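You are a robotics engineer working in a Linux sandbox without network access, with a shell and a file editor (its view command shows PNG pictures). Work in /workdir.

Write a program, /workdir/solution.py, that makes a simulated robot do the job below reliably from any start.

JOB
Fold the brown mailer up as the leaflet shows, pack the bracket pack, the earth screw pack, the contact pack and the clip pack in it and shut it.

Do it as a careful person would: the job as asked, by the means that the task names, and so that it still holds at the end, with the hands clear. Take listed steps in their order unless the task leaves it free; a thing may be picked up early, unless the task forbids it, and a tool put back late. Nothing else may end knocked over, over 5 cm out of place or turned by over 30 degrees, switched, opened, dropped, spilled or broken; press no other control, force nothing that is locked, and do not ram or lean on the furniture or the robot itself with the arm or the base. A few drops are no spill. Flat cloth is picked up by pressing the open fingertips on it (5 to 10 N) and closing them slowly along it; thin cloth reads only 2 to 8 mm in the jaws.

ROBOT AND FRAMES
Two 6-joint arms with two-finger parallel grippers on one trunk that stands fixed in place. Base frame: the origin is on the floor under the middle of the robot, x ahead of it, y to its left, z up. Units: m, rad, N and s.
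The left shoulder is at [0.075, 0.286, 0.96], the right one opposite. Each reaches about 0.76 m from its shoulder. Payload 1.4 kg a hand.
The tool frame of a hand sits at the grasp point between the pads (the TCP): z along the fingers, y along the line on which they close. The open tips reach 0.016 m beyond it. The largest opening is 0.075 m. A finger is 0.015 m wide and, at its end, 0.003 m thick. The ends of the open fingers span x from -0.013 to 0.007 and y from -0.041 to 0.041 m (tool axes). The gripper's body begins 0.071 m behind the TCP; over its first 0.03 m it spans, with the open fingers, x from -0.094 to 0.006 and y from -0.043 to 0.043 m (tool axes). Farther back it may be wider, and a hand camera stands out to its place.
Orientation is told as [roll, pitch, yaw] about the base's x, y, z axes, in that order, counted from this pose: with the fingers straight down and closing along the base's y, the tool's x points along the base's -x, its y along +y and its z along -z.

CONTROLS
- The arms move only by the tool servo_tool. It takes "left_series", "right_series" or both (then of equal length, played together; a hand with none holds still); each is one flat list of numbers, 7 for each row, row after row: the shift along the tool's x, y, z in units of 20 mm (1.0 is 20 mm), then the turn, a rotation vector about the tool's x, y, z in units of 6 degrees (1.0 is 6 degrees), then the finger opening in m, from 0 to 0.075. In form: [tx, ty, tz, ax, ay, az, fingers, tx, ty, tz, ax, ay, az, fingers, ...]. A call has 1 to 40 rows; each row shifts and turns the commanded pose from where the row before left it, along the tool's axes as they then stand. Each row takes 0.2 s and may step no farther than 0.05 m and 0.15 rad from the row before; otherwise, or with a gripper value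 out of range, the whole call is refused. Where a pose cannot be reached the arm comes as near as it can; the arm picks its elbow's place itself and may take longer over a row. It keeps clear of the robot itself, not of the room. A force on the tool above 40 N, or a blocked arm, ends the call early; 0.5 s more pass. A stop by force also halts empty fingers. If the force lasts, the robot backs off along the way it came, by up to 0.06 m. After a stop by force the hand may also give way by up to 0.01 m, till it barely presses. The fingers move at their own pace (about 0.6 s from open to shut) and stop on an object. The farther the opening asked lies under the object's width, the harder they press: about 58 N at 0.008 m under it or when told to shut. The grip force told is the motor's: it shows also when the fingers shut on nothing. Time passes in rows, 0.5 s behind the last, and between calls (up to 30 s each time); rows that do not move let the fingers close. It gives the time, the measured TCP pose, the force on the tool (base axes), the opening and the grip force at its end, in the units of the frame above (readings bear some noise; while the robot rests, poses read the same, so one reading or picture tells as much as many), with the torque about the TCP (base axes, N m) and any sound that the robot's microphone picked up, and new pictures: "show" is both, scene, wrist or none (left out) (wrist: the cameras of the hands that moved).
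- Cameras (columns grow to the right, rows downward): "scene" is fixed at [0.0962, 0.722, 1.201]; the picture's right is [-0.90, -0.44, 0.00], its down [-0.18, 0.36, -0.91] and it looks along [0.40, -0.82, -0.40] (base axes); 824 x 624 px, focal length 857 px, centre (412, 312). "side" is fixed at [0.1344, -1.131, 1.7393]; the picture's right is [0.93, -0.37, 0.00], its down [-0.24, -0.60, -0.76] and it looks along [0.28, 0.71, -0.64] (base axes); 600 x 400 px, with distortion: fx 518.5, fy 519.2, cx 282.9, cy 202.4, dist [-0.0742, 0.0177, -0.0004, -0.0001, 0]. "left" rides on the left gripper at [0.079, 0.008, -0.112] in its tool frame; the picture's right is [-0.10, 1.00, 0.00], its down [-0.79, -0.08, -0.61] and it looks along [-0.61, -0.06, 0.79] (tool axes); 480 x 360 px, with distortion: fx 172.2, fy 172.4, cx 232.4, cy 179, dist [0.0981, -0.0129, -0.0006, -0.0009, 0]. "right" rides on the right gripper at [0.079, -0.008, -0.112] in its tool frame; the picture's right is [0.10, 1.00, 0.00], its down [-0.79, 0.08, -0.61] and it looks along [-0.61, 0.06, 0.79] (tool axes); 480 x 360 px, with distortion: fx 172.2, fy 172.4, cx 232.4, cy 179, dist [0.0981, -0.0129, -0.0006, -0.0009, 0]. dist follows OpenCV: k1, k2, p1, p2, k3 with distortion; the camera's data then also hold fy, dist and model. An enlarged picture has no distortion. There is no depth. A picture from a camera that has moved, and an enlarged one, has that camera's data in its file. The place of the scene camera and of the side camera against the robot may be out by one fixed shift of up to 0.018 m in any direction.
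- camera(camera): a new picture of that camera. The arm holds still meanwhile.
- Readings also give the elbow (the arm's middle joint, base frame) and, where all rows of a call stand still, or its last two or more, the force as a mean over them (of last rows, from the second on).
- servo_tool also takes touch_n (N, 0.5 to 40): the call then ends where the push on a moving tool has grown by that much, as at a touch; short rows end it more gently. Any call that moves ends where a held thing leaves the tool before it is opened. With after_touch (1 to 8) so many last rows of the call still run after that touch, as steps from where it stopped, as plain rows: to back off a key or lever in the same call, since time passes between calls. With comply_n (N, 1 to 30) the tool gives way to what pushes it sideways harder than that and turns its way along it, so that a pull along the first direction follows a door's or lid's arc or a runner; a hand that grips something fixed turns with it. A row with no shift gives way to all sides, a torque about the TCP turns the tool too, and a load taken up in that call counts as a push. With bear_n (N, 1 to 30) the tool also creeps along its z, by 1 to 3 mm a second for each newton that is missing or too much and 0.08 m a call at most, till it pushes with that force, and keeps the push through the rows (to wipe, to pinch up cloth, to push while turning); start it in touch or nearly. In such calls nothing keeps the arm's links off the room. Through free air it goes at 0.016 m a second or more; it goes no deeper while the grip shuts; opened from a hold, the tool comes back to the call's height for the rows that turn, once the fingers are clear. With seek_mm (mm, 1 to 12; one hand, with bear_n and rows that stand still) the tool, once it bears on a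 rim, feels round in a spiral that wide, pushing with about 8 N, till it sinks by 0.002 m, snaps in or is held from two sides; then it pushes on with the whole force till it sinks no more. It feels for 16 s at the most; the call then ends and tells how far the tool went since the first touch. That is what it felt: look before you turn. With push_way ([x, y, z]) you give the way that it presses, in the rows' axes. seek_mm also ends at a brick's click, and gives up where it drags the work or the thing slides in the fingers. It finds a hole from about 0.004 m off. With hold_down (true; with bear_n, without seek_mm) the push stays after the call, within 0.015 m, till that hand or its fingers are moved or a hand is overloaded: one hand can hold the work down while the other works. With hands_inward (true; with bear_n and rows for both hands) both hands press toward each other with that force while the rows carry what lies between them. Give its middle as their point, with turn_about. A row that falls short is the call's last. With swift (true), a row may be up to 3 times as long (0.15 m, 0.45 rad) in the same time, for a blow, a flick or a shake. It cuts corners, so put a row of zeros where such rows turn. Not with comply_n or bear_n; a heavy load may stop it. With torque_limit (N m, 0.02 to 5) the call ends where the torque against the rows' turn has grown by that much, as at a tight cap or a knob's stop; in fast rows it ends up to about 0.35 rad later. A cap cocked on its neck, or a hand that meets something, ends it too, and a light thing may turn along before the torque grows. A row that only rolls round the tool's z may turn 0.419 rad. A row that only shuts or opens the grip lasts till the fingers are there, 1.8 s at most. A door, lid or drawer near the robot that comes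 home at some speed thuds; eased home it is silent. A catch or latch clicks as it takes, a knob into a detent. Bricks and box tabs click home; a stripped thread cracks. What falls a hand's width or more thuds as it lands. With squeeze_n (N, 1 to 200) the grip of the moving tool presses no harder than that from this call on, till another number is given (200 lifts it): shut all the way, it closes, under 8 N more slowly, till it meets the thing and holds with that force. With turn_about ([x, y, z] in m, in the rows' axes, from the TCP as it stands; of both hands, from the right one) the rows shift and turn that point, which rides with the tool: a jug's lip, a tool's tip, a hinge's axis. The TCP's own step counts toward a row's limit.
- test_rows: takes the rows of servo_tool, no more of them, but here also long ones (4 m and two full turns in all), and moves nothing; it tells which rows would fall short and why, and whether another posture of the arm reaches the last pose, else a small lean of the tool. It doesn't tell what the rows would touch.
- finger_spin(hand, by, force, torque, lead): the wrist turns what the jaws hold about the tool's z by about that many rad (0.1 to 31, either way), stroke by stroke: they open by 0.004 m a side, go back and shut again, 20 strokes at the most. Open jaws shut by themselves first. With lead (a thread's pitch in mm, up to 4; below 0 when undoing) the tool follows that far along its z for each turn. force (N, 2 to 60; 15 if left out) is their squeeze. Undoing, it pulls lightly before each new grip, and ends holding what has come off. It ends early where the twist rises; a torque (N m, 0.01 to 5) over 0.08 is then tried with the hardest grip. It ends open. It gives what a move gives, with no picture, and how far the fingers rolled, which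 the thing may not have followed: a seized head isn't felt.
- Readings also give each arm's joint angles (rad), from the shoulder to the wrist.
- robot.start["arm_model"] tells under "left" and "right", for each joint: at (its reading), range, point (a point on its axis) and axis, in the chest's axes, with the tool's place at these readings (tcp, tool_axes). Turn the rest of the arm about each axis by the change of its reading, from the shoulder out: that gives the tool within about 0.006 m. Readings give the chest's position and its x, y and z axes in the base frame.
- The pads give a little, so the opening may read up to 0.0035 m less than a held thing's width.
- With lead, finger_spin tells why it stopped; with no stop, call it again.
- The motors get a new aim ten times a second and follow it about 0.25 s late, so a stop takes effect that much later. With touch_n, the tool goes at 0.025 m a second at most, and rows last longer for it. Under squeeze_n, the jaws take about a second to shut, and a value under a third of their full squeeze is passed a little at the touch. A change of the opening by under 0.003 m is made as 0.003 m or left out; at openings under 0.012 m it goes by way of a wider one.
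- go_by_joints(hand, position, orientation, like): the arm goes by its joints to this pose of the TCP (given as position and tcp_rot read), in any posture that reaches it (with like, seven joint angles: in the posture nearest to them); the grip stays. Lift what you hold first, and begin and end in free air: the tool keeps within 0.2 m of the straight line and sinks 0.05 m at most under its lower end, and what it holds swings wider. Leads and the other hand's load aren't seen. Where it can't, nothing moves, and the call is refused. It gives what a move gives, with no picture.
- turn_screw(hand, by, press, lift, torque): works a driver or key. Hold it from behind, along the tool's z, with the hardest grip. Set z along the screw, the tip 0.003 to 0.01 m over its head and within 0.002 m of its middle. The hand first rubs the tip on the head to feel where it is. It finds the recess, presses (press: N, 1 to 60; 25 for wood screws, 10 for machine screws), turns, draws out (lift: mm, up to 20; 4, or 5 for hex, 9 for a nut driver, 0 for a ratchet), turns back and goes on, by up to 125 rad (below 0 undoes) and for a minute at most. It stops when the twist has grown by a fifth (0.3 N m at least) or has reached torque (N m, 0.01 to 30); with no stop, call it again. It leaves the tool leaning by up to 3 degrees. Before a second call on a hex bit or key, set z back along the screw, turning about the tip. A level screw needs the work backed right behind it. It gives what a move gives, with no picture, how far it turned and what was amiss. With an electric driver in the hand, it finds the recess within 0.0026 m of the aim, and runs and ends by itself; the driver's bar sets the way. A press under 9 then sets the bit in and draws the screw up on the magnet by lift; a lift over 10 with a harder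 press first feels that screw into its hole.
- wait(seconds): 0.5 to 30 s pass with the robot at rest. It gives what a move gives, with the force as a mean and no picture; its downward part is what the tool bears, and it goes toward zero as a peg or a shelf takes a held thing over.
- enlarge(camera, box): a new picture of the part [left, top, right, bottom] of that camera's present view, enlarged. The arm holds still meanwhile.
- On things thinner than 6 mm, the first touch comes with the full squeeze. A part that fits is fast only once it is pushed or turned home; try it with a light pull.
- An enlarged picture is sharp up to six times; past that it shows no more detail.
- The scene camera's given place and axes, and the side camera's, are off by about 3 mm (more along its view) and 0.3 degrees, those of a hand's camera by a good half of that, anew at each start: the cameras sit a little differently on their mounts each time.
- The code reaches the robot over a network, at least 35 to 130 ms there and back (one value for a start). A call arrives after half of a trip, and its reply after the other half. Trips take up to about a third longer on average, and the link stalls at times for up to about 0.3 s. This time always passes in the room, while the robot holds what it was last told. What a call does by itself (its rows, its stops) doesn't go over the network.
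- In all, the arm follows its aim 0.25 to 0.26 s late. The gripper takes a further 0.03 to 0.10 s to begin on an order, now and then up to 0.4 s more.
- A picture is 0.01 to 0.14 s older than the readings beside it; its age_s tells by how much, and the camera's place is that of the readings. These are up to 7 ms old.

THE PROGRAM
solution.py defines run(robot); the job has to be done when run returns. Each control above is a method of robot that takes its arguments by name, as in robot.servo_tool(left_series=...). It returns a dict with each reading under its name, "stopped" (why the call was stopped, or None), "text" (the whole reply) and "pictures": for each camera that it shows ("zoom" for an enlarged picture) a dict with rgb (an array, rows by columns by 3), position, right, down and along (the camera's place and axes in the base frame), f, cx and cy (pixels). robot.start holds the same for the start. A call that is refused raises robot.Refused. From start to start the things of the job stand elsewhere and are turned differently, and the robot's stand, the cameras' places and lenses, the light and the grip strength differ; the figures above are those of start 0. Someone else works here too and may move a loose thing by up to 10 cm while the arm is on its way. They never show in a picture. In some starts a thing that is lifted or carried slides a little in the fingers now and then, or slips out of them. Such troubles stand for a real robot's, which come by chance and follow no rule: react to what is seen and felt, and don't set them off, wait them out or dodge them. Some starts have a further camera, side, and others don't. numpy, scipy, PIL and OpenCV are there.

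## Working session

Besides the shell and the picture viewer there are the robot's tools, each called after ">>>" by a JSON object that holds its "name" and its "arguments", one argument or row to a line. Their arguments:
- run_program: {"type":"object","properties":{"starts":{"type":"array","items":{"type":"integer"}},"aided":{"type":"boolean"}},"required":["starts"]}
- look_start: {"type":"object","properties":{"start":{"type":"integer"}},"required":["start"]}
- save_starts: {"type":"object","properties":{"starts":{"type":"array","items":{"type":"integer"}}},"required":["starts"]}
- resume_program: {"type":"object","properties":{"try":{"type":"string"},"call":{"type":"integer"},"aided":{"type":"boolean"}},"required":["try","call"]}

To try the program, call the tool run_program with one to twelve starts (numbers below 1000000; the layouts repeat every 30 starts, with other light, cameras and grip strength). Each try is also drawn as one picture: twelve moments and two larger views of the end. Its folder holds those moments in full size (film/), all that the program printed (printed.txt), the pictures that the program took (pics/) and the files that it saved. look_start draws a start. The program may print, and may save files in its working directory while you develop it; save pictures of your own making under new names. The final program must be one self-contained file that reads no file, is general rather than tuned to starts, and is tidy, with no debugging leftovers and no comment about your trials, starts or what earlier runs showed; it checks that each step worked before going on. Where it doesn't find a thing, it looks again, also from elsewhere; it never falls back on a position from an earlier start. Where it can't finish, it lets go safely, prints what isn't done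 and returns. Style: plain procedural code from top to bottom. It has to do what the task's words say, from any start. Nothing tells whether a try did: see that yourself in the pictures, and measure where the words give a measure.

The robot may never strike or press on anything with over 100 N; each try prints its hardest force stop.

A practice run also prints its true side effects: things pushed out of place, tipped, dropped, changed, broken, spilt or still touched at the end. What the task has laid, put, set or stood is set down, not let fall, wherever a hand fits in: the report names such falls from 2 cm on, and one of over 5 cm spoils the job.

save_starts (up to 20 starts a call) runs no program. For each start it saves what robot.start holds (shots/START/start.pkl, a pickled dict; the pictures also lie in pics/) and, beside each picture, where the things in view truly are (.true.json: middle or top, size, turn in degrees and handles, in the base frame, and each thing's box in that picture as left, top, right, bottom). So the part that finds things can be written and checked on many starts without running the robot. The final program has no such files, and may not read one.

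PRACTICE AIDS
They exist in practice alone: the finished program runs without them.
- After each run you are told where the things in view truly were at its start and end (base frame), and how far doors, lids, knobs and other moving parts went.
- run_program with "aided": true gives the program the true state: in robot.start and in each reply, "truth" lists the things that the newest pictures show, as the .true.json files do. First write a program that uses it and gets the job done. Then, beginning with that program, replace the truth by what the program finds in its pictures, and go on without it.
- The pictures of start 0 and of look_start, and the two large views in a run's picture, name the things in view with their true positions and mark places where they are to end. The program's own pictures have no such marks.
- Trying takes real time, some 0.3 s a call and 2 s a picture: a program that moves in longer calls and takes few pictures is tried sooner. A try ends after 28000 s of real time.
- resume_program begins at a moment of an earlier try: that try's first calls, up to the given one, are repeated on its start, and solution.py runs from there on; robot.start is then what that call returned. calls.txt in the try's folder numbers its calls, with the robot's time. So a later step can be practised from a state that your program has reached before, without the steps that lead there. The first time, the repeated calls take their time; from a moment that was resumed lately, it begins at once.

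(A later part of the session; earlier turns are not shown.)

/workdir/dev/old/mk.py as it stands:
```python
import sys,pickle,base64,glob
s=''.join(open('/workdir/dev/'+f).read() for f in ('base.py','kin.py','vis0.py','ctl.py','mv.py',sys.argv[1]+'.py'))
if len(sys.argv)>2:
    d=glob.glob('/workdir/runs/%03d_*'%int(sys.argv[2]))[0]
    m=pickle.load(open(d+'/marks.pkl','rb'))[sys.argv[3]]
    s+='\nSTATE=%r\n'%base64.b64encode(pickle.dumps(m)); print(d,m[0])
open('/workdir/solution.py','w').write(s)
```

```bash
cd /workdir; cat src/c_move.py; cat src/d_fold.py
```

```text
# ---------------------------------------------------------------- moving
# A waypoint is (position, rotation, opening, push). The push is a force (N, base axes) at a fingertip,
# followed by that tip's place across the tool; it is made by aiming the soft joints beyond the pose.

NO_PUSH = np.zeros(4)


def between(a, b, n):
    turn = logr(a[1].T @ b[1])
    return [(a[0] + (b[0] - a[0]) * i / n, a[1] @ expr(turn * i / n)) for i in range(1, n + 1)]


def steps_between(a, b, step, turn):
    return int(np.ceil(max(np.linalg.norm(b[0] - a[0]) / step, np.linalg.norm(logr(a[1].T @ b[1])) / turn, 1)))


def send(commands, **options):
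    """Plays each hand's list of commanded (position, rotation, opening). Tells whether it ran to its end."""
    rows, poses = {h: [] for h in commands}, {h: [ARM[h]['cmd']] for h in commands}
    for i in range(max(map(len, commands.values()))):
        goal = {h: c[min(i, len(c) - 1)] for h, c in commands.items()}
        n = max(steps_between(poses[h][-1], goal[h], 0.048, 0.145) for h in commands)
        for h in commands:
            for p, R in between(poses[h][-1], goal[h], n):
                p0, R0 = poses[h][-1]
                rows[h].append([*((p - p0) @ R0 / 0.02), *(logr(R0.T @ R) / np.radians(6)), goal[h][2]])
                poses[h].append((p, R))
    for i in range(0, len(rows[h]), 40):
        reply = call('servo_tool', **{h + '_series': np.ravel(rows[h][i:i + 40]).tolist() for h in commands}, **options)
        if reply['stopped'] or 'out of reach' in reply['text'] or 'short by' in reply['text']:
            G['stop'] = reply['text']
            for h in commands:
                a = ARM[h]
                a.update(q=motor(h), load=np.zeros(6), push=NO_PUSH)
                a['cmd'] = fk(h, a['q'] + a['lag'] * a['way'] + a['bias'])
            return False
        for h in commands:
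            ARM[h]['cmd'] = poses[h][i:i + 41][-1]
    return True


def command(h):
    """The pose to ask for, so that the arm gets to its aim against its friction and pushes as wanted."""
    a = ARM[h]
    _, R, J, _ = fk(h, a['q'], True)
    force = a['push'][:3]
    torque = J.T @ np.r_[force, np.cross(R @ (-0.002, a['push'][3], 0.016), force)]
    return (*fk(h, a['q'] + a['lag'] * a['way'] + a['bias'] + a['load'] + torque / STIFFNESS), a['w'])


def plan(h, waypoints, step, turn, unload=False):
    a = ARM[h]
    path, last = [], (*aim(h), a['w'], a['push'])
    for b in waypoints:
        n = max(steps_between(last, b, step, turn), int(np.ceil(np.linalg.norm(b[3] - last[3]) / 4)))
        path += [(p, R, b[2], last[3] + (b[3] - last[3]) * (i + 1) / n) for i, (p, R) in enumerate(between(last, b, n))]
        last = b
    commands, load = [], a['load']
    for i, (p, R, w, push) in enumerate(path):
        q, short = motor_for(h, p, R, a['q'])
        G['short'] = max(G.get('short', 0), short)
        a.update(way=np.clip(a['way'] + (q - a['q']) / 0.003, -1, 1), q=q, w=w, push=push)
        if unload:
            a['load'] = load * (1 - (i + 1) / len(path))
        commands.append(command(h))
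    return commands


def go(h, *waypoints, step=0.03, turn=0.13, unload=False, still=0, **options):
    commands = plan(h, waypoints, step, turn, unload)
    return send({h: commands + commands[-1:] * still}, **options)


def go_both(waypoints, step=0.03, turn=0.13, **options):
    return send({h: plan(h, w, step, turn) for h, w in waypoints.items()}, **options)


def learn(h):
    """Learns from where the tool has come to rest, in free air, how far each joint trails its command."""
    a = ARM[h]
    error = np.clip(a['q'] - motor(h), -0.015, 0.015) * (np.abs(a['way']) > 0.9)
    a['bias'] = np.clip(a['bias'] + 0.3 * error, -0.025, 0.025)
    a['lag'] = np.clip(a['lag'] + 0.3 * error * a['way'], 0.3 * LAG, 1.7 * LAG)


def reach(h, *waypoints, step=0.03, tolerance=1.0):
    """Goes through free air and eases in at the last waypoint, to within tolerance (m) if it can."""
    a = ARM[h]
    commands = plan(h, waypoints, step, 0.13)
    before = commands[-2] if len(commands) > 1 else a['cmd']
    ease = between(before, commands[-1], 10)
    if not send({h: commands[:-1] + [(*ease[i], a['w']) for i in (5, 8, 9, 9)]}):
        return False
    learn(h)
    for _ in range(4):
        if np.linalg.norm(where(h)[0] - aim(h)[0]) < tolerance:
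            break
        error = a['q'] - motor(h)
        a['way'] = np.where(np.abs(error) > 0.003, np.sign(error), a['way'])
        send({h: [command(h)] * 2})
        learn(h)
    return True


def follow(h, waypoints, limit=6, step=0.015):
    """Goes from waypoint to waypoint against a load, adding up to limit newtons to keep to them."""
    a = ARM[h]
    for waypoint in waypoints:
        if not go(h, waypoint, step=step):
            return False
        load = a['load'] + 0.8 * (a['q'] - motor(h))
        J = fk(h, a['q'], True)[2][:3]
        force = np.linalg.norm(np.linalg.solve(J / STIFFNESS @ J.T, J @ load))
        a['load'] = load * min(1, limit / (force + 1e-6))
        note('follow', h)
    return True


def lean(h, roll, pitch, yaw):
    """A tool rotation told in the box frame for the left hand; the right hand's is its mirror image."""
    return box_axes() @ rx(SIDE[h] * roll) @ ry(pitch) @ rz(SIDE[h] * yaw) @ DOWN


def pitched(h, pitch, roll, yaw):
    """Like lean, but the hand is rolled sideways first and then pitched."""
    return box_axes() @ ry(pitch) @ rx(SIDE[h] * roll) @ rz(SIDE[h] * yaw) @ DOWN


def tip(h, finger, w):
    return np.array([-0.002, SIDE[h] * finger * (w / 2 + 0.0015), 0.015])


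def spot(h, xyz, turn, w=0.0, finger=0, push=(0, 0, 0)):
    """The waypoint that puts a fingertip (finger 1 or -1; 0 is midway) at xyz, mirrored for the right hand."""
    mirror = np.array([1, SIDE[h], 1])
    R = turn if np.ndim(turn) == 2 else lean(h, *turn)
    t = tip(h, finger, w)
    corner = 0.004 * abs(R[2, 0]) + 0.0015 * abs(R[2, 1])
    return to_world(mirror * xyz) + (0, 0, corner) - R @ t, R, w, np.r_[box_axes() @ (mirror * push), t[1]]


def tip_place(h, finger=0):
    p, R = where(h)
    return to_box(p + R @ tip(h, finger, G['last'][h + '_gripper_width'])) * (1, SIDE[h], 1)


def press(h, xy, turn, w=0.0, force=22, above=80):
    """Holds the card down on the table."""
    reach(h, spot(h, (*xy, above), turn, w), spot(h, (*xy, 14), turn, w), tolerance=0.003)
    go(h, spot(h, (*xy, 1), turn, w), step=0.004)
    ARM[h]['q'] = motor(h)
    go(h, (*aim(h), w, np.array([0, 0, -force, 0])))


def let_go(h, back=0.06, up=0.0):
    (p, R), w = aim(h), ARM[h]['w']
    go(h, (p, R, w, NO_PUSH), (p + (0, 0, 0.012), R, w, NO_PUSH), (p - back * R[:, 2] + (0, 0, 0.012 + up), R, w, NO_PUSH))


def parked(h):
    return np.array([0.3, SIDE[h] * 0.36, 0.98]), DOWN, OPEN, NO_PUSH


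# ---------------------------------------------------------------- folding

def opening(h):
    return min(OPEN, G['last'][h + '_gripper_width'])


def cos(deg):
    return np.cos(np.radians(deg))


def sin(deg):
    return np.sin(np.radians(deg))


def pinch_fold(h, start, crease, outward, turn, outer, most, goal, length=63.0):
    """One fingertip holds the card down inside a crease while the other finger, beyond the flap's edge, folds it over.

    The flap stands at start degrees; crease is a point on its crease and outward the way it pointed when flat. The hand
    rolls by most degrees and closes until the flap sticks or gets to goal degrees. Gives the angle that it got to."""
    gap = min(45, 70 - length * cos(start) - 1.5 * sin(start))
    first = np.interp(start, (0, 10, 40), (-3, -1, 3))
    axis = np.cross(box_axes() @ (outward[0], SIDE[h] * outward[1], 0), (0, 0, 1))

    def rolled(deg, z, w, force=0, asked=None):
        anchor = np.subtract(crease, np.multiply(outward, gap + 1.5))
        p, R, _, push = spot(h, (*anchor, z), expr(axis * np.radians(deg)) @ lean(h, *turn), w, -outer, (0, 0, -force))
        return p, R, w if asked is None else asked, push * (1, 1, 1, 0.7 if deg < -2 else 1)

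    def width(fold, deg):
        radius = length if fold - deg < 90 else gap * sin(deg) / sin(fold - deg)
        return (gap * cos(deg) + radius * cos(fold - deg) + 1.5) / 1000

    height = length * sin(start)
    reach(h, rolled(first, height + 60, OPEN), rolled(first, height + 22, OPEN))
    look(h)
    reach(h, rolled(first, height + 11, OPEN), step=0.01, tolerance=0.002)
    note('above', h, -outer)
    go(h, rolled(first, 3, OPEN), step=0.008 if height > 10 else 0.003)
    go(h, rolled(first, 3, OPEN, 16))
    note('down', h, -outer)
    flat = start < 8
    go(h, rolled(first, 3, 0.072, 20, 0.045 if flat else 0.06), still=5, squeeze_n=16 if flat else 11)
    note('squeeze', h, -outer)
    deg, least = first, max(0.006, width(goal, most))
    for _ in range(14):
        w, was = opening(h), deg
        if w < least + 0.002 or (start < 15 and w < 0.05):
            break
        deg = min(most, deg + 9)
        ran = go(h, rolled(deg, 3, w - 0.002, 22, max(least, w - 0.008)), turn=0.05, step=0.006)
        note('%.0f' % deg, h, -outer)
        if not ran or (was == most and opening(h) > w - 0.0025):
            break
    w = opening(h)
    call('wait', seconds=3)
    folds = np.arange(deg, 175)
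    got = folds[np.argmin([abs(width(fold, deg) - w) for fold in folds])] if deg > 10 and w < 0.05 else deg + 8
    go(h, rolled(deg, 3, w, 12), *[rolled(deg, 3, v, 10) for v in np.arange(w + 0.005, OPEN, 0.005)], rolled(deg, 3, OPEN, 10),
       squeeze_n=200)
    note('open', h, -outer)
    p, R, _, _ = rolled(deg * 0.6, 3, OPEN)
    go(h, rolled(deg * 0.6, 3, OPEN, 10), (p, R, OPEN, NO_PUSH), (p - 0.08 * R[:, 2], R, OPEN, NO_PUSH))
    reach(h, rolled(5, 90, OPEN))
    note('done', h, -outer)
    return got


def fold_front_wall(h='left'):
    for _ in range(10):
        start = angle('front wall')
        if start > 79:
            return True
        got = pinch_fold(h, start, (-61.5, 65), (-1, 0), (-22, 0, -90), -1, 40 if start > 40 else 44, 141)
        expect('front wall', max(start, 0.57 * (got - 9)), 12)
        for name in ('left front ear', 'right front ear'):
            expect(name, 0, 1 + 4 * (got > 125))
        disturb(3, 1)
        look(h)
    return False


def arc(hinge, sign, deg, radius, out):
    """The x and z of a point out mm behind a flap that stands at deg on a crease across x."""
    return hinge + sign * (radius * cos(deg) + out * sin(deg)), 1.5 + radius * sin(deg) - out * cos(deg)


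def on_front_wall(h, z, w, lift=0.0, deg=None):
    """The waypoint that has the standing front wall between the fingers."""
    deg, (y, roll) = deg or angle('front wall'), G['hold']
    x, z = arc(-61.5, -1, deg, z, 0)
    return spot(h, (x, y, z + lift), pitched(h, deg - 90, roll, -90), w)


def leave_front_wall(h):
    go(h, on_front_wall(h, 18, 0.03), still=2, squeeze_n=200)
    go(h, on_front_wall(h, 110, 0.03))


def take_front_wall(h, y=0.0, roll=-5):
    G['hold'] = y, roll
    reach(h, on_front_wall(h, 130, 0.04), on_front_wall(h, 80, 0.04))
    reach(h, on_front_wall(h, 18, 0.04), step=0.015, tolerance=0.002)
    go(h, on_front_wall(h, 18, 0), still=5, squeeze_n=35)
    note('grip', h)
    return 0.0005 < opening(h) < 0.008


def carry(h, x, y, yaw):
    """Slides the mailer, held by its front wall, to this place."""
    start, goal = X[BOX], np.array([x, y, np.radians(yaw)])
    path = []
    for share in np.linspace(0, 1, 7):
        X[BOX] = start + share * (goal - start)
        path.append(on_front_wall(h, 18, 0, 2))
    go(h, *path, step=0.015)
    disturb(3, 2)


def tipped(waypoint, deg):
    """The waypoint carried along when the blank is tipped up on the ends of its right flaps."""
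    p, R, w, push = waypoint
    foot, Q = to_world((56, -233, 0)), expr(box_axes() @ (0.883, 0.469, 0) * np.radians(deg))
    return foot + Q @ (p - foot), Q @ R, w, push


def fold_back_wall(h='left', tilt=32, gap=0.024):
    o = OTHER[h]

    def fork(deg, y=62, w=gap):
        roll = np.interp(deg, (5, 25, 60, 90), (-90, -80, -80, -90))
        x, z = arc(61.5, 1, deg, 195, 0)
        psi = np.interp(deg, (30, 60, 90, 120, 145), (3, -12, -38, -50, -52))
        R = box_axes() @ ry(-np.interp(deg, (0, 100, 154), (0, 100, 126))) @ rz(SIDE[h] * psi) @ rx(SIDE[h] * roll) @ DOWN
        return spot(h, (x, y, z), R, w)

    held = on_front_wall(o, 18, 0, 2)
    go(o, *[tipped(held, tilt * i / 4) for i in range(1, 5)], step=0.02)
    note('tilt', o)
    reach(h, spot(h, (230, 230, 260), (-45, -20, 0), OPEN), tipped(fork(0, 170, OPEN), tilt), tipped(fork(0, 120, OPEN), tilt))
    note('beside', h)
    go(h, tipped(fork(0, 62, OPEN), tilt), step=0.015)
    note('in', h)
    go(h, tipped(fork(1), tilt), still=2)
    note('fork', h)
    mark('fork')
    shares = np.linspace(0.1, 1, 10)
    go_both({o: [tipped(held, tilt * (1 - s)) for s in shares], h: [tipped(fork(1 + 27 * s), tilt * (1 - s)) for s in shares]})
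    note('level', h)
    leave_front_wall(o)
    note('free', h)
    turn = (-25, -20, -90)
    go(o, spot(o, (-12, -25, 100), turn), spot(o, (8, -25, 40), turn))
    go(o, spot(o, (8, -25, 14), turn), step=0.008)
    press(o, (8, -25), turn, force=16, above=14)
    note('hold', o)
    for degs in ((40, 55), (70, 82, 92)):
        go(h, *[fork(deg) for deg in degs], step=0.025)
        note(degs[-1], h)
    go(h, *[fork(deg) for deg in (80, 65, 50)], step=0.025)
    mark('half')
    let_go(o, 0.1)
    turn = (0, -15, 0)
    go(o, spot(o, (-30, 203, 130), turn, 0.048))
    note('moved', o)
    press(o, (-30, 203), turn, 0.048, above=100)
    note('hold', o)
    for degs in ((70, 90), (105, 120), (135, 146, 154)):
        go(h, *[fork(deg) for deg in degs], step=0.025)
        note(degs[-1], h)
    call('wait', seconds=5)
    go(h, *[fork(deg) for deg in range(142, 81, -12)], fork(82, 62, OPEN), step=0.025)
    note('back', h)
    let_go(h, 0.1)
    go(h, parked(h))
    note('done', h)
    let_go(o, 0.1)


def push_back_wall(h, goal, seconds):
    """The shut fingers reach behind the lid and push it and the back wall forward to goal degrees."""
    start = angle('back wall') + 0.3 * angle('lid')

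    def at(deg, out=7.0, y=72.0, force=0.0):
        x, z = arc(61.5, 1, deg, 95, out)
        R = pitched(h, np.interp(deg, (55, 80, 140), (22, 5, -25)), np.interp(deg, (95, 140), (-52, -35)), 35)
        return spot(h, (x, y, z), R, 0.0, 0, force * np.array([-sin(deg), 0, cos(deg)]))

    reach(h, spot(h, (60, 230, 190), (-40, -10, 20)), at(start, 30, 175), at(start, 25))
    note('behind', h)
    go(h, *[at(deg, force=1.0) for deg in np.r_[np.arange(start, goal - 12, 10), goal - 8]], step=0.015)
    note('push', h)
    follow(h, [at(goal, force=1.0)] * 2, limit=3)
    call('wait', seconds=seconds)
    go(h, *[at(deg) for deg in np.arange(goal - 8, 86, -10)], at(86, 28), at(86, 30, 175), step=0.02, unload=True)
    go(h, spot(h, (60, 230, 190), (-40, -10, 20)))
    note('done', h)


def sweep_ear(h, end, goal):
    """The shut fingers push an ear round its crease to goal degrees, while the other hand holds the mailer."""
    s = 1 if end == 'back' else -1
    wall, start = angle(end + ' wall'), angle(f'{h} {end} ear')

    def at(deg, out=6.0, up=0.0, force=0.0):
        fold = wall - (np.interp(deg, (0, 60, 150), (0, 0, 10)) if s > 0 else 0) * force / 0.8
        inward, side = np.array([-s * sin(fold), 0, cos(fold)]), np.array([0, 1.0, 0])
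        x, z = arc(61.5 * s, s, fold, 24 if s > 0 else 32, 0)
        normal = sin(deg) * side - cos(deg) * inward
        point = (x, 100, z + up) + 40 * (cos(deg) * side + sin(deg) * inward) + out * normal
        if s > 0:
            R = pitched(h, np.interp(deg, (0, 50, 120), (-10, -28, -40)), np.interp(deg, (45, 120), (-48, -20)), 35)
        else:
            R = pitched(h, np.interp(deg, (60, 150), (-20, -8)), -15, 0)
        return spot(h, point, R, 0.0, 0, -force * normal)

    first = at(start, 20)
    away = first[0] - 0.07 * first[1][:, 2]
    reach(h, (away + (0, 0, 0.06), *first[1:]), (away, *first[1:]), first)
    note('behind', h)
    degs = np.r_[np.arange(start, goal - 25, 12), goal - 20]
    for part in np.array_split(degs, 3):
        go(h, *[at(deg, force=0.8) for deg in part], step=0.012)
        note('%.0f' % part[-1], h)
    follow(h, [at(goal - 8, force=0.8), at(goal, force=0.8), at(goal, force=0.8)], limit=2)
    call('wait', seconds=3)
    go(h, *[at(deg, 10) for deg in np.arange(goal - 15, 70, -15)], at(75, 25), at(75, 25, 40), step=0.015, unload=True)
    note('done', h)
    let_go(h, 0.06)


def rolled_about(h, waypoint, y, deg):
    """The waypoint carried along when hand h's side of the mailer is raised by deg about the line at y."""
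    p, R, w, push = waypoint
    foot, Q = to_world((0, SIDE[h] * y, 0)), expr(box_axes()[:, 0] * np.radians(SIDE[h] * deg))
    return foot + Q @ (p - foot), Q @ R, w, push


def roll_side(h, first, x=-12):
    o = OTHER[h]

    def finger(y, z, roll, w=0.0, push=(0, 0, 0)):
        return spot(h, (x, y, z), pitched(h, np.interp(roll, (-50, -20), (-18, -30)), roll, 0), w, -1, push)

    def outer(deg):
        force = 1.2 * np.array([0, -sin(deg), cos(deg)])
        off = np.interp(deg, (20, 45), (12, 4))
        return finger(103.2 + 108 * cos(deg) + off * sin(deg), 1.5 + 108 * sin(deg) - off * cos(deg), -50, np.interp(deg, (60, 90), (0, 0.06)), force)

    def inner(deg):
        radius = np.interp(deg, (90, 180, 260), (44, 42, 44))
        y, z = 99.8 + radius * cos(deg) + 3 * sin(deg), 65 + radius * sin(deg) - 3 * cos(deg)
        low = np.interp(deg, (90, 135, 180, 225, 255), (55, 50, 45, 28, 22))
        wide = np.interp(deg, (90, 135), (142, 106.5)) - y
        force = np.interp(deg, (90, 110, 135, 160), (1.2, 3, 2.5, 0))
        down = np.interp(deg, (110, 180, 250), (0, 3, 1))
        return finger(y, z, -np.degrees(np.arctan2(z - low, wide)), np.hypot(z - low, wide) / 1000 - 0.003, (0, -force, -down))

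    held = on_front_wall(o, 18, 0)
    pivot, tilt = (-236, 8) if first else (-105, 12)
    go(o, rolled_about(h, on_front_wall(o, 18, 0, 2), pivot, tilt), step=0.015)
    note('tilt', o)
    reach(h, finger(290, 120, -50), finger(275, 25, -50))
    go(h, finger(208, 18, -50), step=0.015)
    note('under', h)
    go_both({h: [outer(20), outer(28)], o: [held, (*held[:3], np.array([0, 0, -12, 0]))]}, step=0.012)
    note('level', h)
    for degs in ((40, 52, 64), (76, 88)):
        go(h, *[outer(deg) for deg in degs], step=0.015)
        note(degs[-1], h, -1)
        if degs[0] == 40:
            go(o, (*on_front_wall(o, 18, 0, deg=92)[:3], np.array([0, 0, -12, 0])))
    for degs in ((100, 112, 124), (136, 148, 160), (172, 184, 196), (208, 220, 232), (244, 255)):
        go(h, *[inner(deg) for deg in degs], step=0.008, squeeze_n=20)
        note(degs[-1], h, -1)
    shut = spot(h, (x, 99.8, 20), pitched(h, -30, 0, 0), 0)
    go(h, shut, still=5, squeeze_n=30)
    note('shut', h)
    go(h, (*shut[:2], 0.04, NO_PUSH), still=2, squeeze_n=200)
    note('open', h)
    let_go(h, 0.08)
    go(o, held)
```

```bash
cd /workdir; cat src/b_see.py; cat dev/dbg.py; cat dev/mk.py
```

```text
# ---------------------------------------------------------------- seeing

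FINGER = [[(x, y, z) for x in (-9, 6) for y in (-2, 6) for z in (17,)] + [(x, y, -12) for x in (-30, 7) for y in (-2, 12)],
          [(x, y, -12) for x in (-30, 7) for y in (-2, 12)] + [(x, y, -47) for x in (-60, 8) for y in (-2, 27)],
          [(x, y, -47) for x in (-60, 8) for y in (-2, 27)] + [(x, y, -72) for x in (-96, 8) for y in (-40, 32)]]


def project(view, points):
    """Pixels of points given in the camera's own axes."""
    return points[..., :2] / np.maximum(points[..., 2:], 0.005) * view['f'] + view['centre']


def fill(mask, pixels):
    hull = cv2.convexHull(np.clip(pixels, -4000, 4000).astype(np.float32))
    cv2.fillConvexPoly(mask, np.round(hull * 4).astype(np.int32), 1, shift=2)


def sample(image, pixels):
    flat = pixels.reshape(-1, pixels.shape[-2], 2).astype(np.float32)
    return cv2.remap(image, flat[..., 0], flat[..., 1], cv2.INTER_LINEAR).reshape(pixels.shape[:-1])


def camera_pose(view, x):
    h = view['hand']
    if h is None:
        return view['place']
    p, R = true_pose(h, view['q'], x)
    e = x[FIRST[h]:]
    return p + R @ (view['mount'][0] + e[9:12]), R @ view['mount'][1] @ expr(e[12:15])


def robot_mask(view):
    """The pixels that the robot's own hands and forearms may cover."""
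    mask = np.zeros(view['rgb'].shape[:2], np.uint8)
    c, C = camera_pose(view, X)
    ball = np.array([(x, y, z) for x in (-1, 0, 1) for y in (-1, 0, 1) for z in (-1, 0, 1) if x or y or z])
    ball = ball / np.linalg.norm(ball, axis=1)[:, None]
    for h in HANDS:
        q = motor(h)
        p, R = true_pose(h, q)
        half = 500 * G['last'][h + '_gripper_width']
        parts = [p + np.add(piece, (0, half, 0)) * (1, g, 1) / 1000 @ R.T for piece in FINGER for g in (1, -1)]
        parts.append(p + np.array([(x, y, z) for x in (-96, 10) for y in (-50, 50) for z in (-70, -112)]) / 1000 @ R.T)
        if h != view['hand']:
            joints = fk(h, q, True)[3]
            wrist, lens = p + R @ (-0.044, 0, -0.17), p + R @ (0.086, 0, -0.12)
            for a, b, r in ((wrist, lens, 0.03), (wrist, joints[3], 0.07), (joints[3], joints[2], 0.06), (joints[2], joints[1], 0.06)):
                parts.append(np.vstack([a + r * ball, b + r * ball]))
        for part in parts:
            inside = (part - c) @ C
            if (inside[:, 2] > 0.005).sum() > 2:
                fill(mask, project(view, inside[inside[:, 2] > 0.005]))
    return cv2.dilate(mask, np.ones((5, 5), np.uint8)) > 0


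def make_view(pic, h):
    """A picture without distortion or colour cast, with a map of what is card (+1) and what is not (-1)."""
    f, centre = np.array([pic['f'], pic.get('fy') or pic['f']]), np.array([pic['cx'], pic['cy']]) - 0.5
    rgb = pic['rgb'].astype(np.float32)
    if pic.get('dist') is not None:
        rgb = cv2.undistort(rgb, np.array([[f[0], 0, centre[0]], [0, f[1], centre[1]], [0, 0, 1]]), np.array(pic['dist']))
    some = rgb[::3, ::3].reshape(-1, 3)
    total = some.sum(1) + 1
    warmth = (some[:, 0] - some[:, 2]) / total
    white = (total > np.percentile(total, 55)) & (some.max(1) < 250)
    white &= warmth < np.percentile(warmth[white], 8) + 0.04
    rgb /= np.median(some[white], 0)
    place = np.array(pic['position'], float), square([pic['right'], pic['down'], pic['along']])
    view = dict(rgb=rgb, f=f, centre=centre, hand=h, place=place)
    if h:
        p, R = read(h)
        view.update(q=motor(h), mount=((place[0] - p) @ R, R.T @ place[1]))
    smooth = cv2.GaussianBlur(rgb, (0, 0), 0.8)
    light = smooth.mean(2)
    warmth = (smooth[..., 0] - smooth[..., 2]) / (light + 0.05)
    card = np.clip((warmth - 0.25) / 0.1, -1, 1)
    view['hidden'] = robot_mask(view)
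    card[(light < 0.12) | (warmth > 1.15) | (view['hidden'] & (card < 0.9))] = 0
    view.update(card=card, brown=rgb[..., 0] - rgb[..., 2], light=np.log(light + 0.05))
    return view


def outline_points():
    """Points along the cut edges and creases: panel number, place, tangent and outward normal (m)."""
    rows = []
    for k, (_, _, _, outline) in enumerate(PANELS.values()):
        corners = np.array(outline, float)
        for a, b in zip(corners, np.roll(corners, -1, 0)):
            length = np.linalg.norm(b - a)
            t = (b - a) / length
            n = np.array([t[1], -t[0]])
            n *= np.sign(n @ (a - corners.mean(0)))
            count = int(length / 5) if length > 9 else 0
            rows += [(k, *(a + t * (2 + (length - 4) * (i + 0.5) / count)) / 1000, 0, *t, 0, *n, 0) for i in range(count)]
    rows = np.array(rows)
    return rows[:, 0].astype(int), rows[:, 1:4], rows[:, 4:7], rows[:, 7:]


EDGE_PANEL, EDGE_POINT, EDGE_ALONG, EDGE_OUT = outline_points()
SLABS = [np.array([(x, y, z) for x, y in p[3] for z in (-1.5, 1.5)]) / 1000 for p in PANELS.values()]


def panels_in(view, x):
    """Rotation and shift of each panel in the camera's axes."""
    c, C = camera_pose(view, x)
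    poses = frames(x).values()
    return np.array([C.T @ R for R, _ in poses]), np.array([(t - c) @ C for _, t in poses])


def silhouette(view, x):
    mask = np.zeros(view['card'].shape, np.uint8)
    for slab, R, t in zip(SLABS, *panels_in(view, x)):
        points = slab @ R.T + t
        if points[:, 2].max() > 0.02:
            fill(mask, project(view, points))
    return mask


def edge_pixels(view, x, panel, points):
    R, t = panels_in(view, x)
    inside = np.einsum('nij,nj->ni', R[panel], points) + t[panel]
    return project(view, inside), inside[:, 2]


def find_edges(view, x, reach):
    """Where the mailer's silhouette is seen, within reach pixels of where x puts it."""
    R, t = panels_in(view, x)
    facing = -np.sign((R[:, :, 2] * t).sum(1))
    points = EDGE_POINT + np.outer(facing[EDGE_PANEL], (0, 0, 0.0015))
    uv, depth = edge_pixels(view, x, EDGE_PANEL, points)
    along, out = (edge_pixels(view, x, EDGE_PANEL, points + 0.001 * d)[0] - uv for d in (EDGE_ALONG, EDGE_OUT))
    normal = along[:, ::-1] * (1, -1) / (np.linalg.norm(along, axis=1)[:, None] + 1e-9)
    normal *= np.sign((normal * out).sum(1))[:, None]
    steps = np.arange(-reach - 4, reach + 4.1, 0.5)
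    line = uv[:, None] + steps[:, None] * normal[:, None]
    model = sample(silhouette(view, x).astype(np.float32), uv[:, None] + np.array([-2, 4, 7])[:, None] * normal[:, None])
    expected = (depth > 0.03) & (model[:, 0] > 0.5) & (model[:, 1:].max(1) < 0.5)
    card, brown = sample(view['card'], line), sample(view['brown'], line)
    span = max(6, reach)
    sums = np.cumsum(np.pad(card, ((0, 0), (span + 1, span))), 1)
    n = len(steps)
    split = (2 * sums[:, span:span + n] - sums[:, :n] - sums[:, 2 * span:2 * span + n]) / (2 * span)
    i = np.arange(len(uv))
    j = 8 + (split - 0.1 * (steps / reach) ** 2)[:, 8:-8].argmax(1)
    near = j[:, None] + np.arange(-6, 4)
    drop = brown[i[:, None], near - 2] - brown[i[:, None], near + 2]
    weight = np.maximum(drop - 0.5 * drop.max(1)[:, None], 0) + 1e-9
    offset = (steps[near] * weight).sum(1) / weight.sum(1)
    clear = sample(view['hidden'].astype(np.float32), line)[i[:, None], j[:, None] + np.arange(-2, 8)].max(1) < 0.5
    found = expected & clear & (split[i, j] > 0.6)
    expected &= np.abs(card[:, n // 2 - 8:n // 2 + 9]).mean(1) > 0.6
    return EDGE_PANEL[found], points[found], normal[found], (uv + offset[:, None] * normal)[found], expected.sum()


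def fit(view, x, reaches):
    """Refines x on the silhouette. Gives x, its covariance and the share of the visible outline that it explains."""
    h = view['hand']
    free = list(range(19)) + list(range(FIRST[h], FIRST[h] + 21))
    prior = np.linalg.inv(G['cov'])
    x = x.copy()
    for reach in reaches:
        panel, points, normal, target, expected = find_edges(view, x, reach)
        if len(panel) < 12:
            return x, G['cov'], 0
        miss = ((edge_pixels(view, x, panel, points)[0] - target) * normal).sum(1)
        J = np.zeros((len(miss), len(x)))
        for k in free:
            nudged = x.copy()
            nudged[k] += 1e-5
            J[:, k] = (((edge_pixels(view, nudged, panel, points)[0] - target) * normal).sum(1) - miss) / 1e-5
        step = np.zeros(len(x))
        for scale in (1.0, 0.5, 0.3, 0.3):
            weight = 1 / (1 + ((miss + J @ step) / (scale * reach)) ** 2) ** 2 / (0.4 * reach) ** 2
            H = prior + J.T @ (J * weight[:, None])
            step = np.linalg.solve(H, prior @ (X - x) - J.T @ (weight * miss))
        x += step
    return x, np.linalg.inv(H), (np.abs(miss + J @ step) < 1.5).sum() / max(expected, len(miss))


def forget(indices, sigma, value=None):
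    """Drops what is known of these parts of the estimate."""
    G['cov'][indices, :] = G['cov'][:, indices] = 0
    G['cov'][indices, indices] = np.square(sigma)
    if value is not None:
        X[indices] = value


def disturb(mm, deg):
    G['cov'][BOX, BOX] += np.square([mm / 1000, mm / 1000, np.radians(deg)])


def expect(name, deg, sigma):
    forget([CREASE[name]], np.radians(sigma), np.radians(deg))


def overlap(view, x):
    return float(view['card'][silhouette(view, x) > 0].sum())


def study(view):
    """Updates the estimate from one wrist picture; tells whether the picture fits it."""
    slack = list(range(FIRST[view['hand']] + 15, FIRST[view['hand']] + 21))
    forget(slack, ARM_SIGMA[15:], 0)
    x, cov, share = fit(view, X, (30, 22, 15, 10, 6, 4, 3, 3))
    G['share'] = share
    if share < 0.5:
        return False
    X[:], G['cov'] = x, cov
    return True


def look(h):
    return study(make_view(call('camera', camera=h)['pictures'][h], h))
# dev helpers (not in the final program)
import pickle, os, copy
np.set_printoptions(precision=4, suppress=True, linewidth=170)
def overlay(view, x=None, scale=2):
    x = X if x is None else x
    im = np.clip(view['rgb'][..., ::-1] * 200, 0, 255).astype(np.uint8); im[view['hidden'], 0] = 160
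    im = cv2.resize(im, None, fx=scale, fy=scale, interpolation=cv2.INTER_CUBIC)
    uv, d = edge_pixels(view, x, EDGE_PANEL, EDGE_POINT)
    for u in uv[d > .03]: cv2.circle(im, tuple(int(v) for v in np.clip((u + .5) * scale, -99, 9999)), 1, (0, 0, 255), -1)
    for u in find_edges(view, x, 3)[3]: cv2.circle(im, tuple(int(v) for v in (u + .5) * scale), 1, (0, 255, 0), -1)
    return im
def sheet(ims, cols, path='/tmp/l.png', width=None):
    ims = list(ims); ims += [ims[0] * 0] * (-len(ims) % cols)
    im = np.vstack([np.hstack(ims[i:i + cols]) for i in range(0, len(ims), cols)])
    if width: im = cv2.resize(im, None, fx=width / im.shape[1], fy=width / im.shape[1], interpolation=cv2.INTER_AREA)
    cv2.imwrite(path, im)
def truth(r=None):
    return {t['name'].replace('brown mailer ', ''): t for t in (r or G['last']).get('truth', [])}
def true_box(r=None):
    m = truth(r)['brown mailer']
    return np.array([*m['centre'][:2], np.radians((m['yaw'] + 270) % 360 - 180)])
def short_name(n):
    return ''.join(w[:1] if i < len(n.split()) - 1 else w[:2] for i, w in enumerate(n.split()))
def ang(r=None):
    T = truth(r); m = T.get('brown mailer', {})
    return ' '.join(short_name(n) + '=%.0f' % t['now'] for n, t in sorted(T.items()) if 'now' in t and abs(t['now']) > G.get('min', 1.5)) + (' | %.0f %.0f %.0f a%.0f t%.0f' % (*(np.array(m['centre']) * 1000 - [0, 0, 741]), m['yaw'] + 90, m['tilt']) if m else '')
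def note(tag, h=None, finger=0):
    if h is None: print(tag, ang()); return
    print(tag, h[0], tip_place(h, finger).round(1), 'e', ((where(h)[0] - aim(h)[0]) @ box_axes() * 1000).round().astype(int), 'w%.1f' % (1000 * G['last'][h + '_gripper_width']), ang(), extra())
    if 'sim' in G: G['sim'].snap(tag)
    elif G.get('film'): call('camera', camera=G['film'])
def extra():
    s = ''
    if G.get('short', 0) > 1e-3: s += ' SHORT %.0f' % (G['short'] * 1000)
    if G.get('stop'): s += ' STOP ' + ' '.join(l for l in G['stop'].split('\n') if not l.startswith(('left_', 'right_', 't:', 'chest', 'truth')))[:150]
    if G.get('sound'): s += ' SOUND ' + G['sound']
    if G.get('tight'): s += ' TIGHT ' + ' '.join('%s%d:%.2f' % (*k, v) for k, v in sorted(G.pop('tight').items()))
    G['short'] = 0; G['stop'] = G['sound'] = None
    return s + (' :: ' + G['sim'].news() if 'sim' in G else '')
_call = call
def call(name, **k):
    r = _call(name, **k); G['n'] = G.get('n', 0) + 1
    for l in r['text'].split('\n'):
        if 'sound' in l.lower() or 'click' in l.lower() or 'thud' in l.lower(): G['sound'] = (G.get('sound') or '') + l[:120]
    for t in r.get('truth', []): G.setdefault('T', {})[t['name'].replace('brown mailer ', '')] = t
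    return r
_command = command
def command(h):
    q = ARM[h]['q']; lo, hi = ARM[h]['range'].T
    for j, m in enumerate(np.minimum(q - lo, hi - q)):
        if m < (.6 if j == 2 else .16): G.setdefault('tight', {})[h[0], j + 1] = min(m, G.get('tight', {}).get((h[0], j + 1), 9))
    return _command(h)
_look = look
def look(h, *a, **k):
    if 'sim' in G:
        X[:3] = true_box()
        for n, t in truth().items():
            if n in CREASE: X[CREASE[n]] = np.radians(t['now'])
        return True
    p0 = to_box(where(h)[0]); before = copy.deepcopy((X, G['cov'], ARM))
    ok = _look(h, *a, **k); T = truth()
    G.setdefault('shots', []).append((h, before, {k: v for k, v in G['last'].items() if k != 'arm_model'}, G['n']))
    print(' look#%d' % (len(G['shots']) - 1), h[0], ok, '%.2f' % G['share'], 'moved', (to_box(where(h)[0]) - p0).round(1), ' '.join('%s=%.0f/%s' % (short_name(n), angle(n), '%.0f' % T[n]['now'] if n in T else '?') for n in CREASE if abs(angle(n)) > 2 or abs(T.get(n, {}).get('now', 0)) > 2))
    return ok
SKIP = ('robot', 'last', 'marks', 'sim', 'shots')
def mark(name):
    if 'sim' in G: return
    G.setdefault('marks', {})[name] = copy.deepcopy((G['n'], X, ARM, {k: v for k, v in G.items() if k not in SKIP}))
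    pickle.dump(G['marks'], open('marks.pkl', 'wb')); print('MARK', name, G['n'])
def restore(robot):
    import base64
    n, x, arm, g = pickle.loads(base64.b64decode(STATE))
    G.update(g, robot=robot, last=dict(robot.start)); ARM.update(arm); X[:] = x
    for a in ARM.values(): a.setdefault('lag', LAG)
def dump():
    if 'sim' not in G: pickle.dump(G.get('shots', []), open('shots.pkl', 'wb'))
def now(name): return G['T'][name]['now']
def aided_setup(robot):
    begin(robot); X[:3] = true_box(robot.start); G['n'] = 0
    go_both({h: [parked(h)] for h in HANDS})
    for h in ('right', 'left'):
        for xyz, turn in (((-20, 60, 130), (0, -10, -30)), ((0, 150, 100), (-25, 0, 0)), ((-40, 30, 90), (-10, 15, -80)), ((100, 60, 100), (0, -35, -10))):
            reach(h, spot(h, xyz, turn, OPEN)); look(h)
        go(h, parked(h))
def peek(h, xyz=(-50, 170, 130), turn=(-15, -10, -30), cheat=()):
    reach(h, spot(h, xyz, turn, OPEN))
    for n in cheat:
        if 'sim' not in G and n in G['T']: expect(n, now(n), 2)
    return look(h)
import sys,pickle,base64,glob
s=''.join(open(f).read() for f in sorted(glob.glob('/workdir/src/[a-y]_*.py'))+['/workdir/dev/dbg.py','/workdir/dev/'+sys.argv[1]+'.py'])
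if len(sys.argv)>2:
    d=(glob.glob('/workdir/runs/%03d_*'%int(sys.argv[2])) if sys.argv[2].isdigit() else glob.glob('/workdir/runs/'+sys.argv[2]))[0]
    m=pickle.load(open(d+'/marks.pkl','rb'))[sys.argv[3]]
    s+='\nSTATE=%r\n'%base64.b64encode(pickle.dumps(m)); print(d,m[0])
open('/workdir/solution.py','w').write(s)
```

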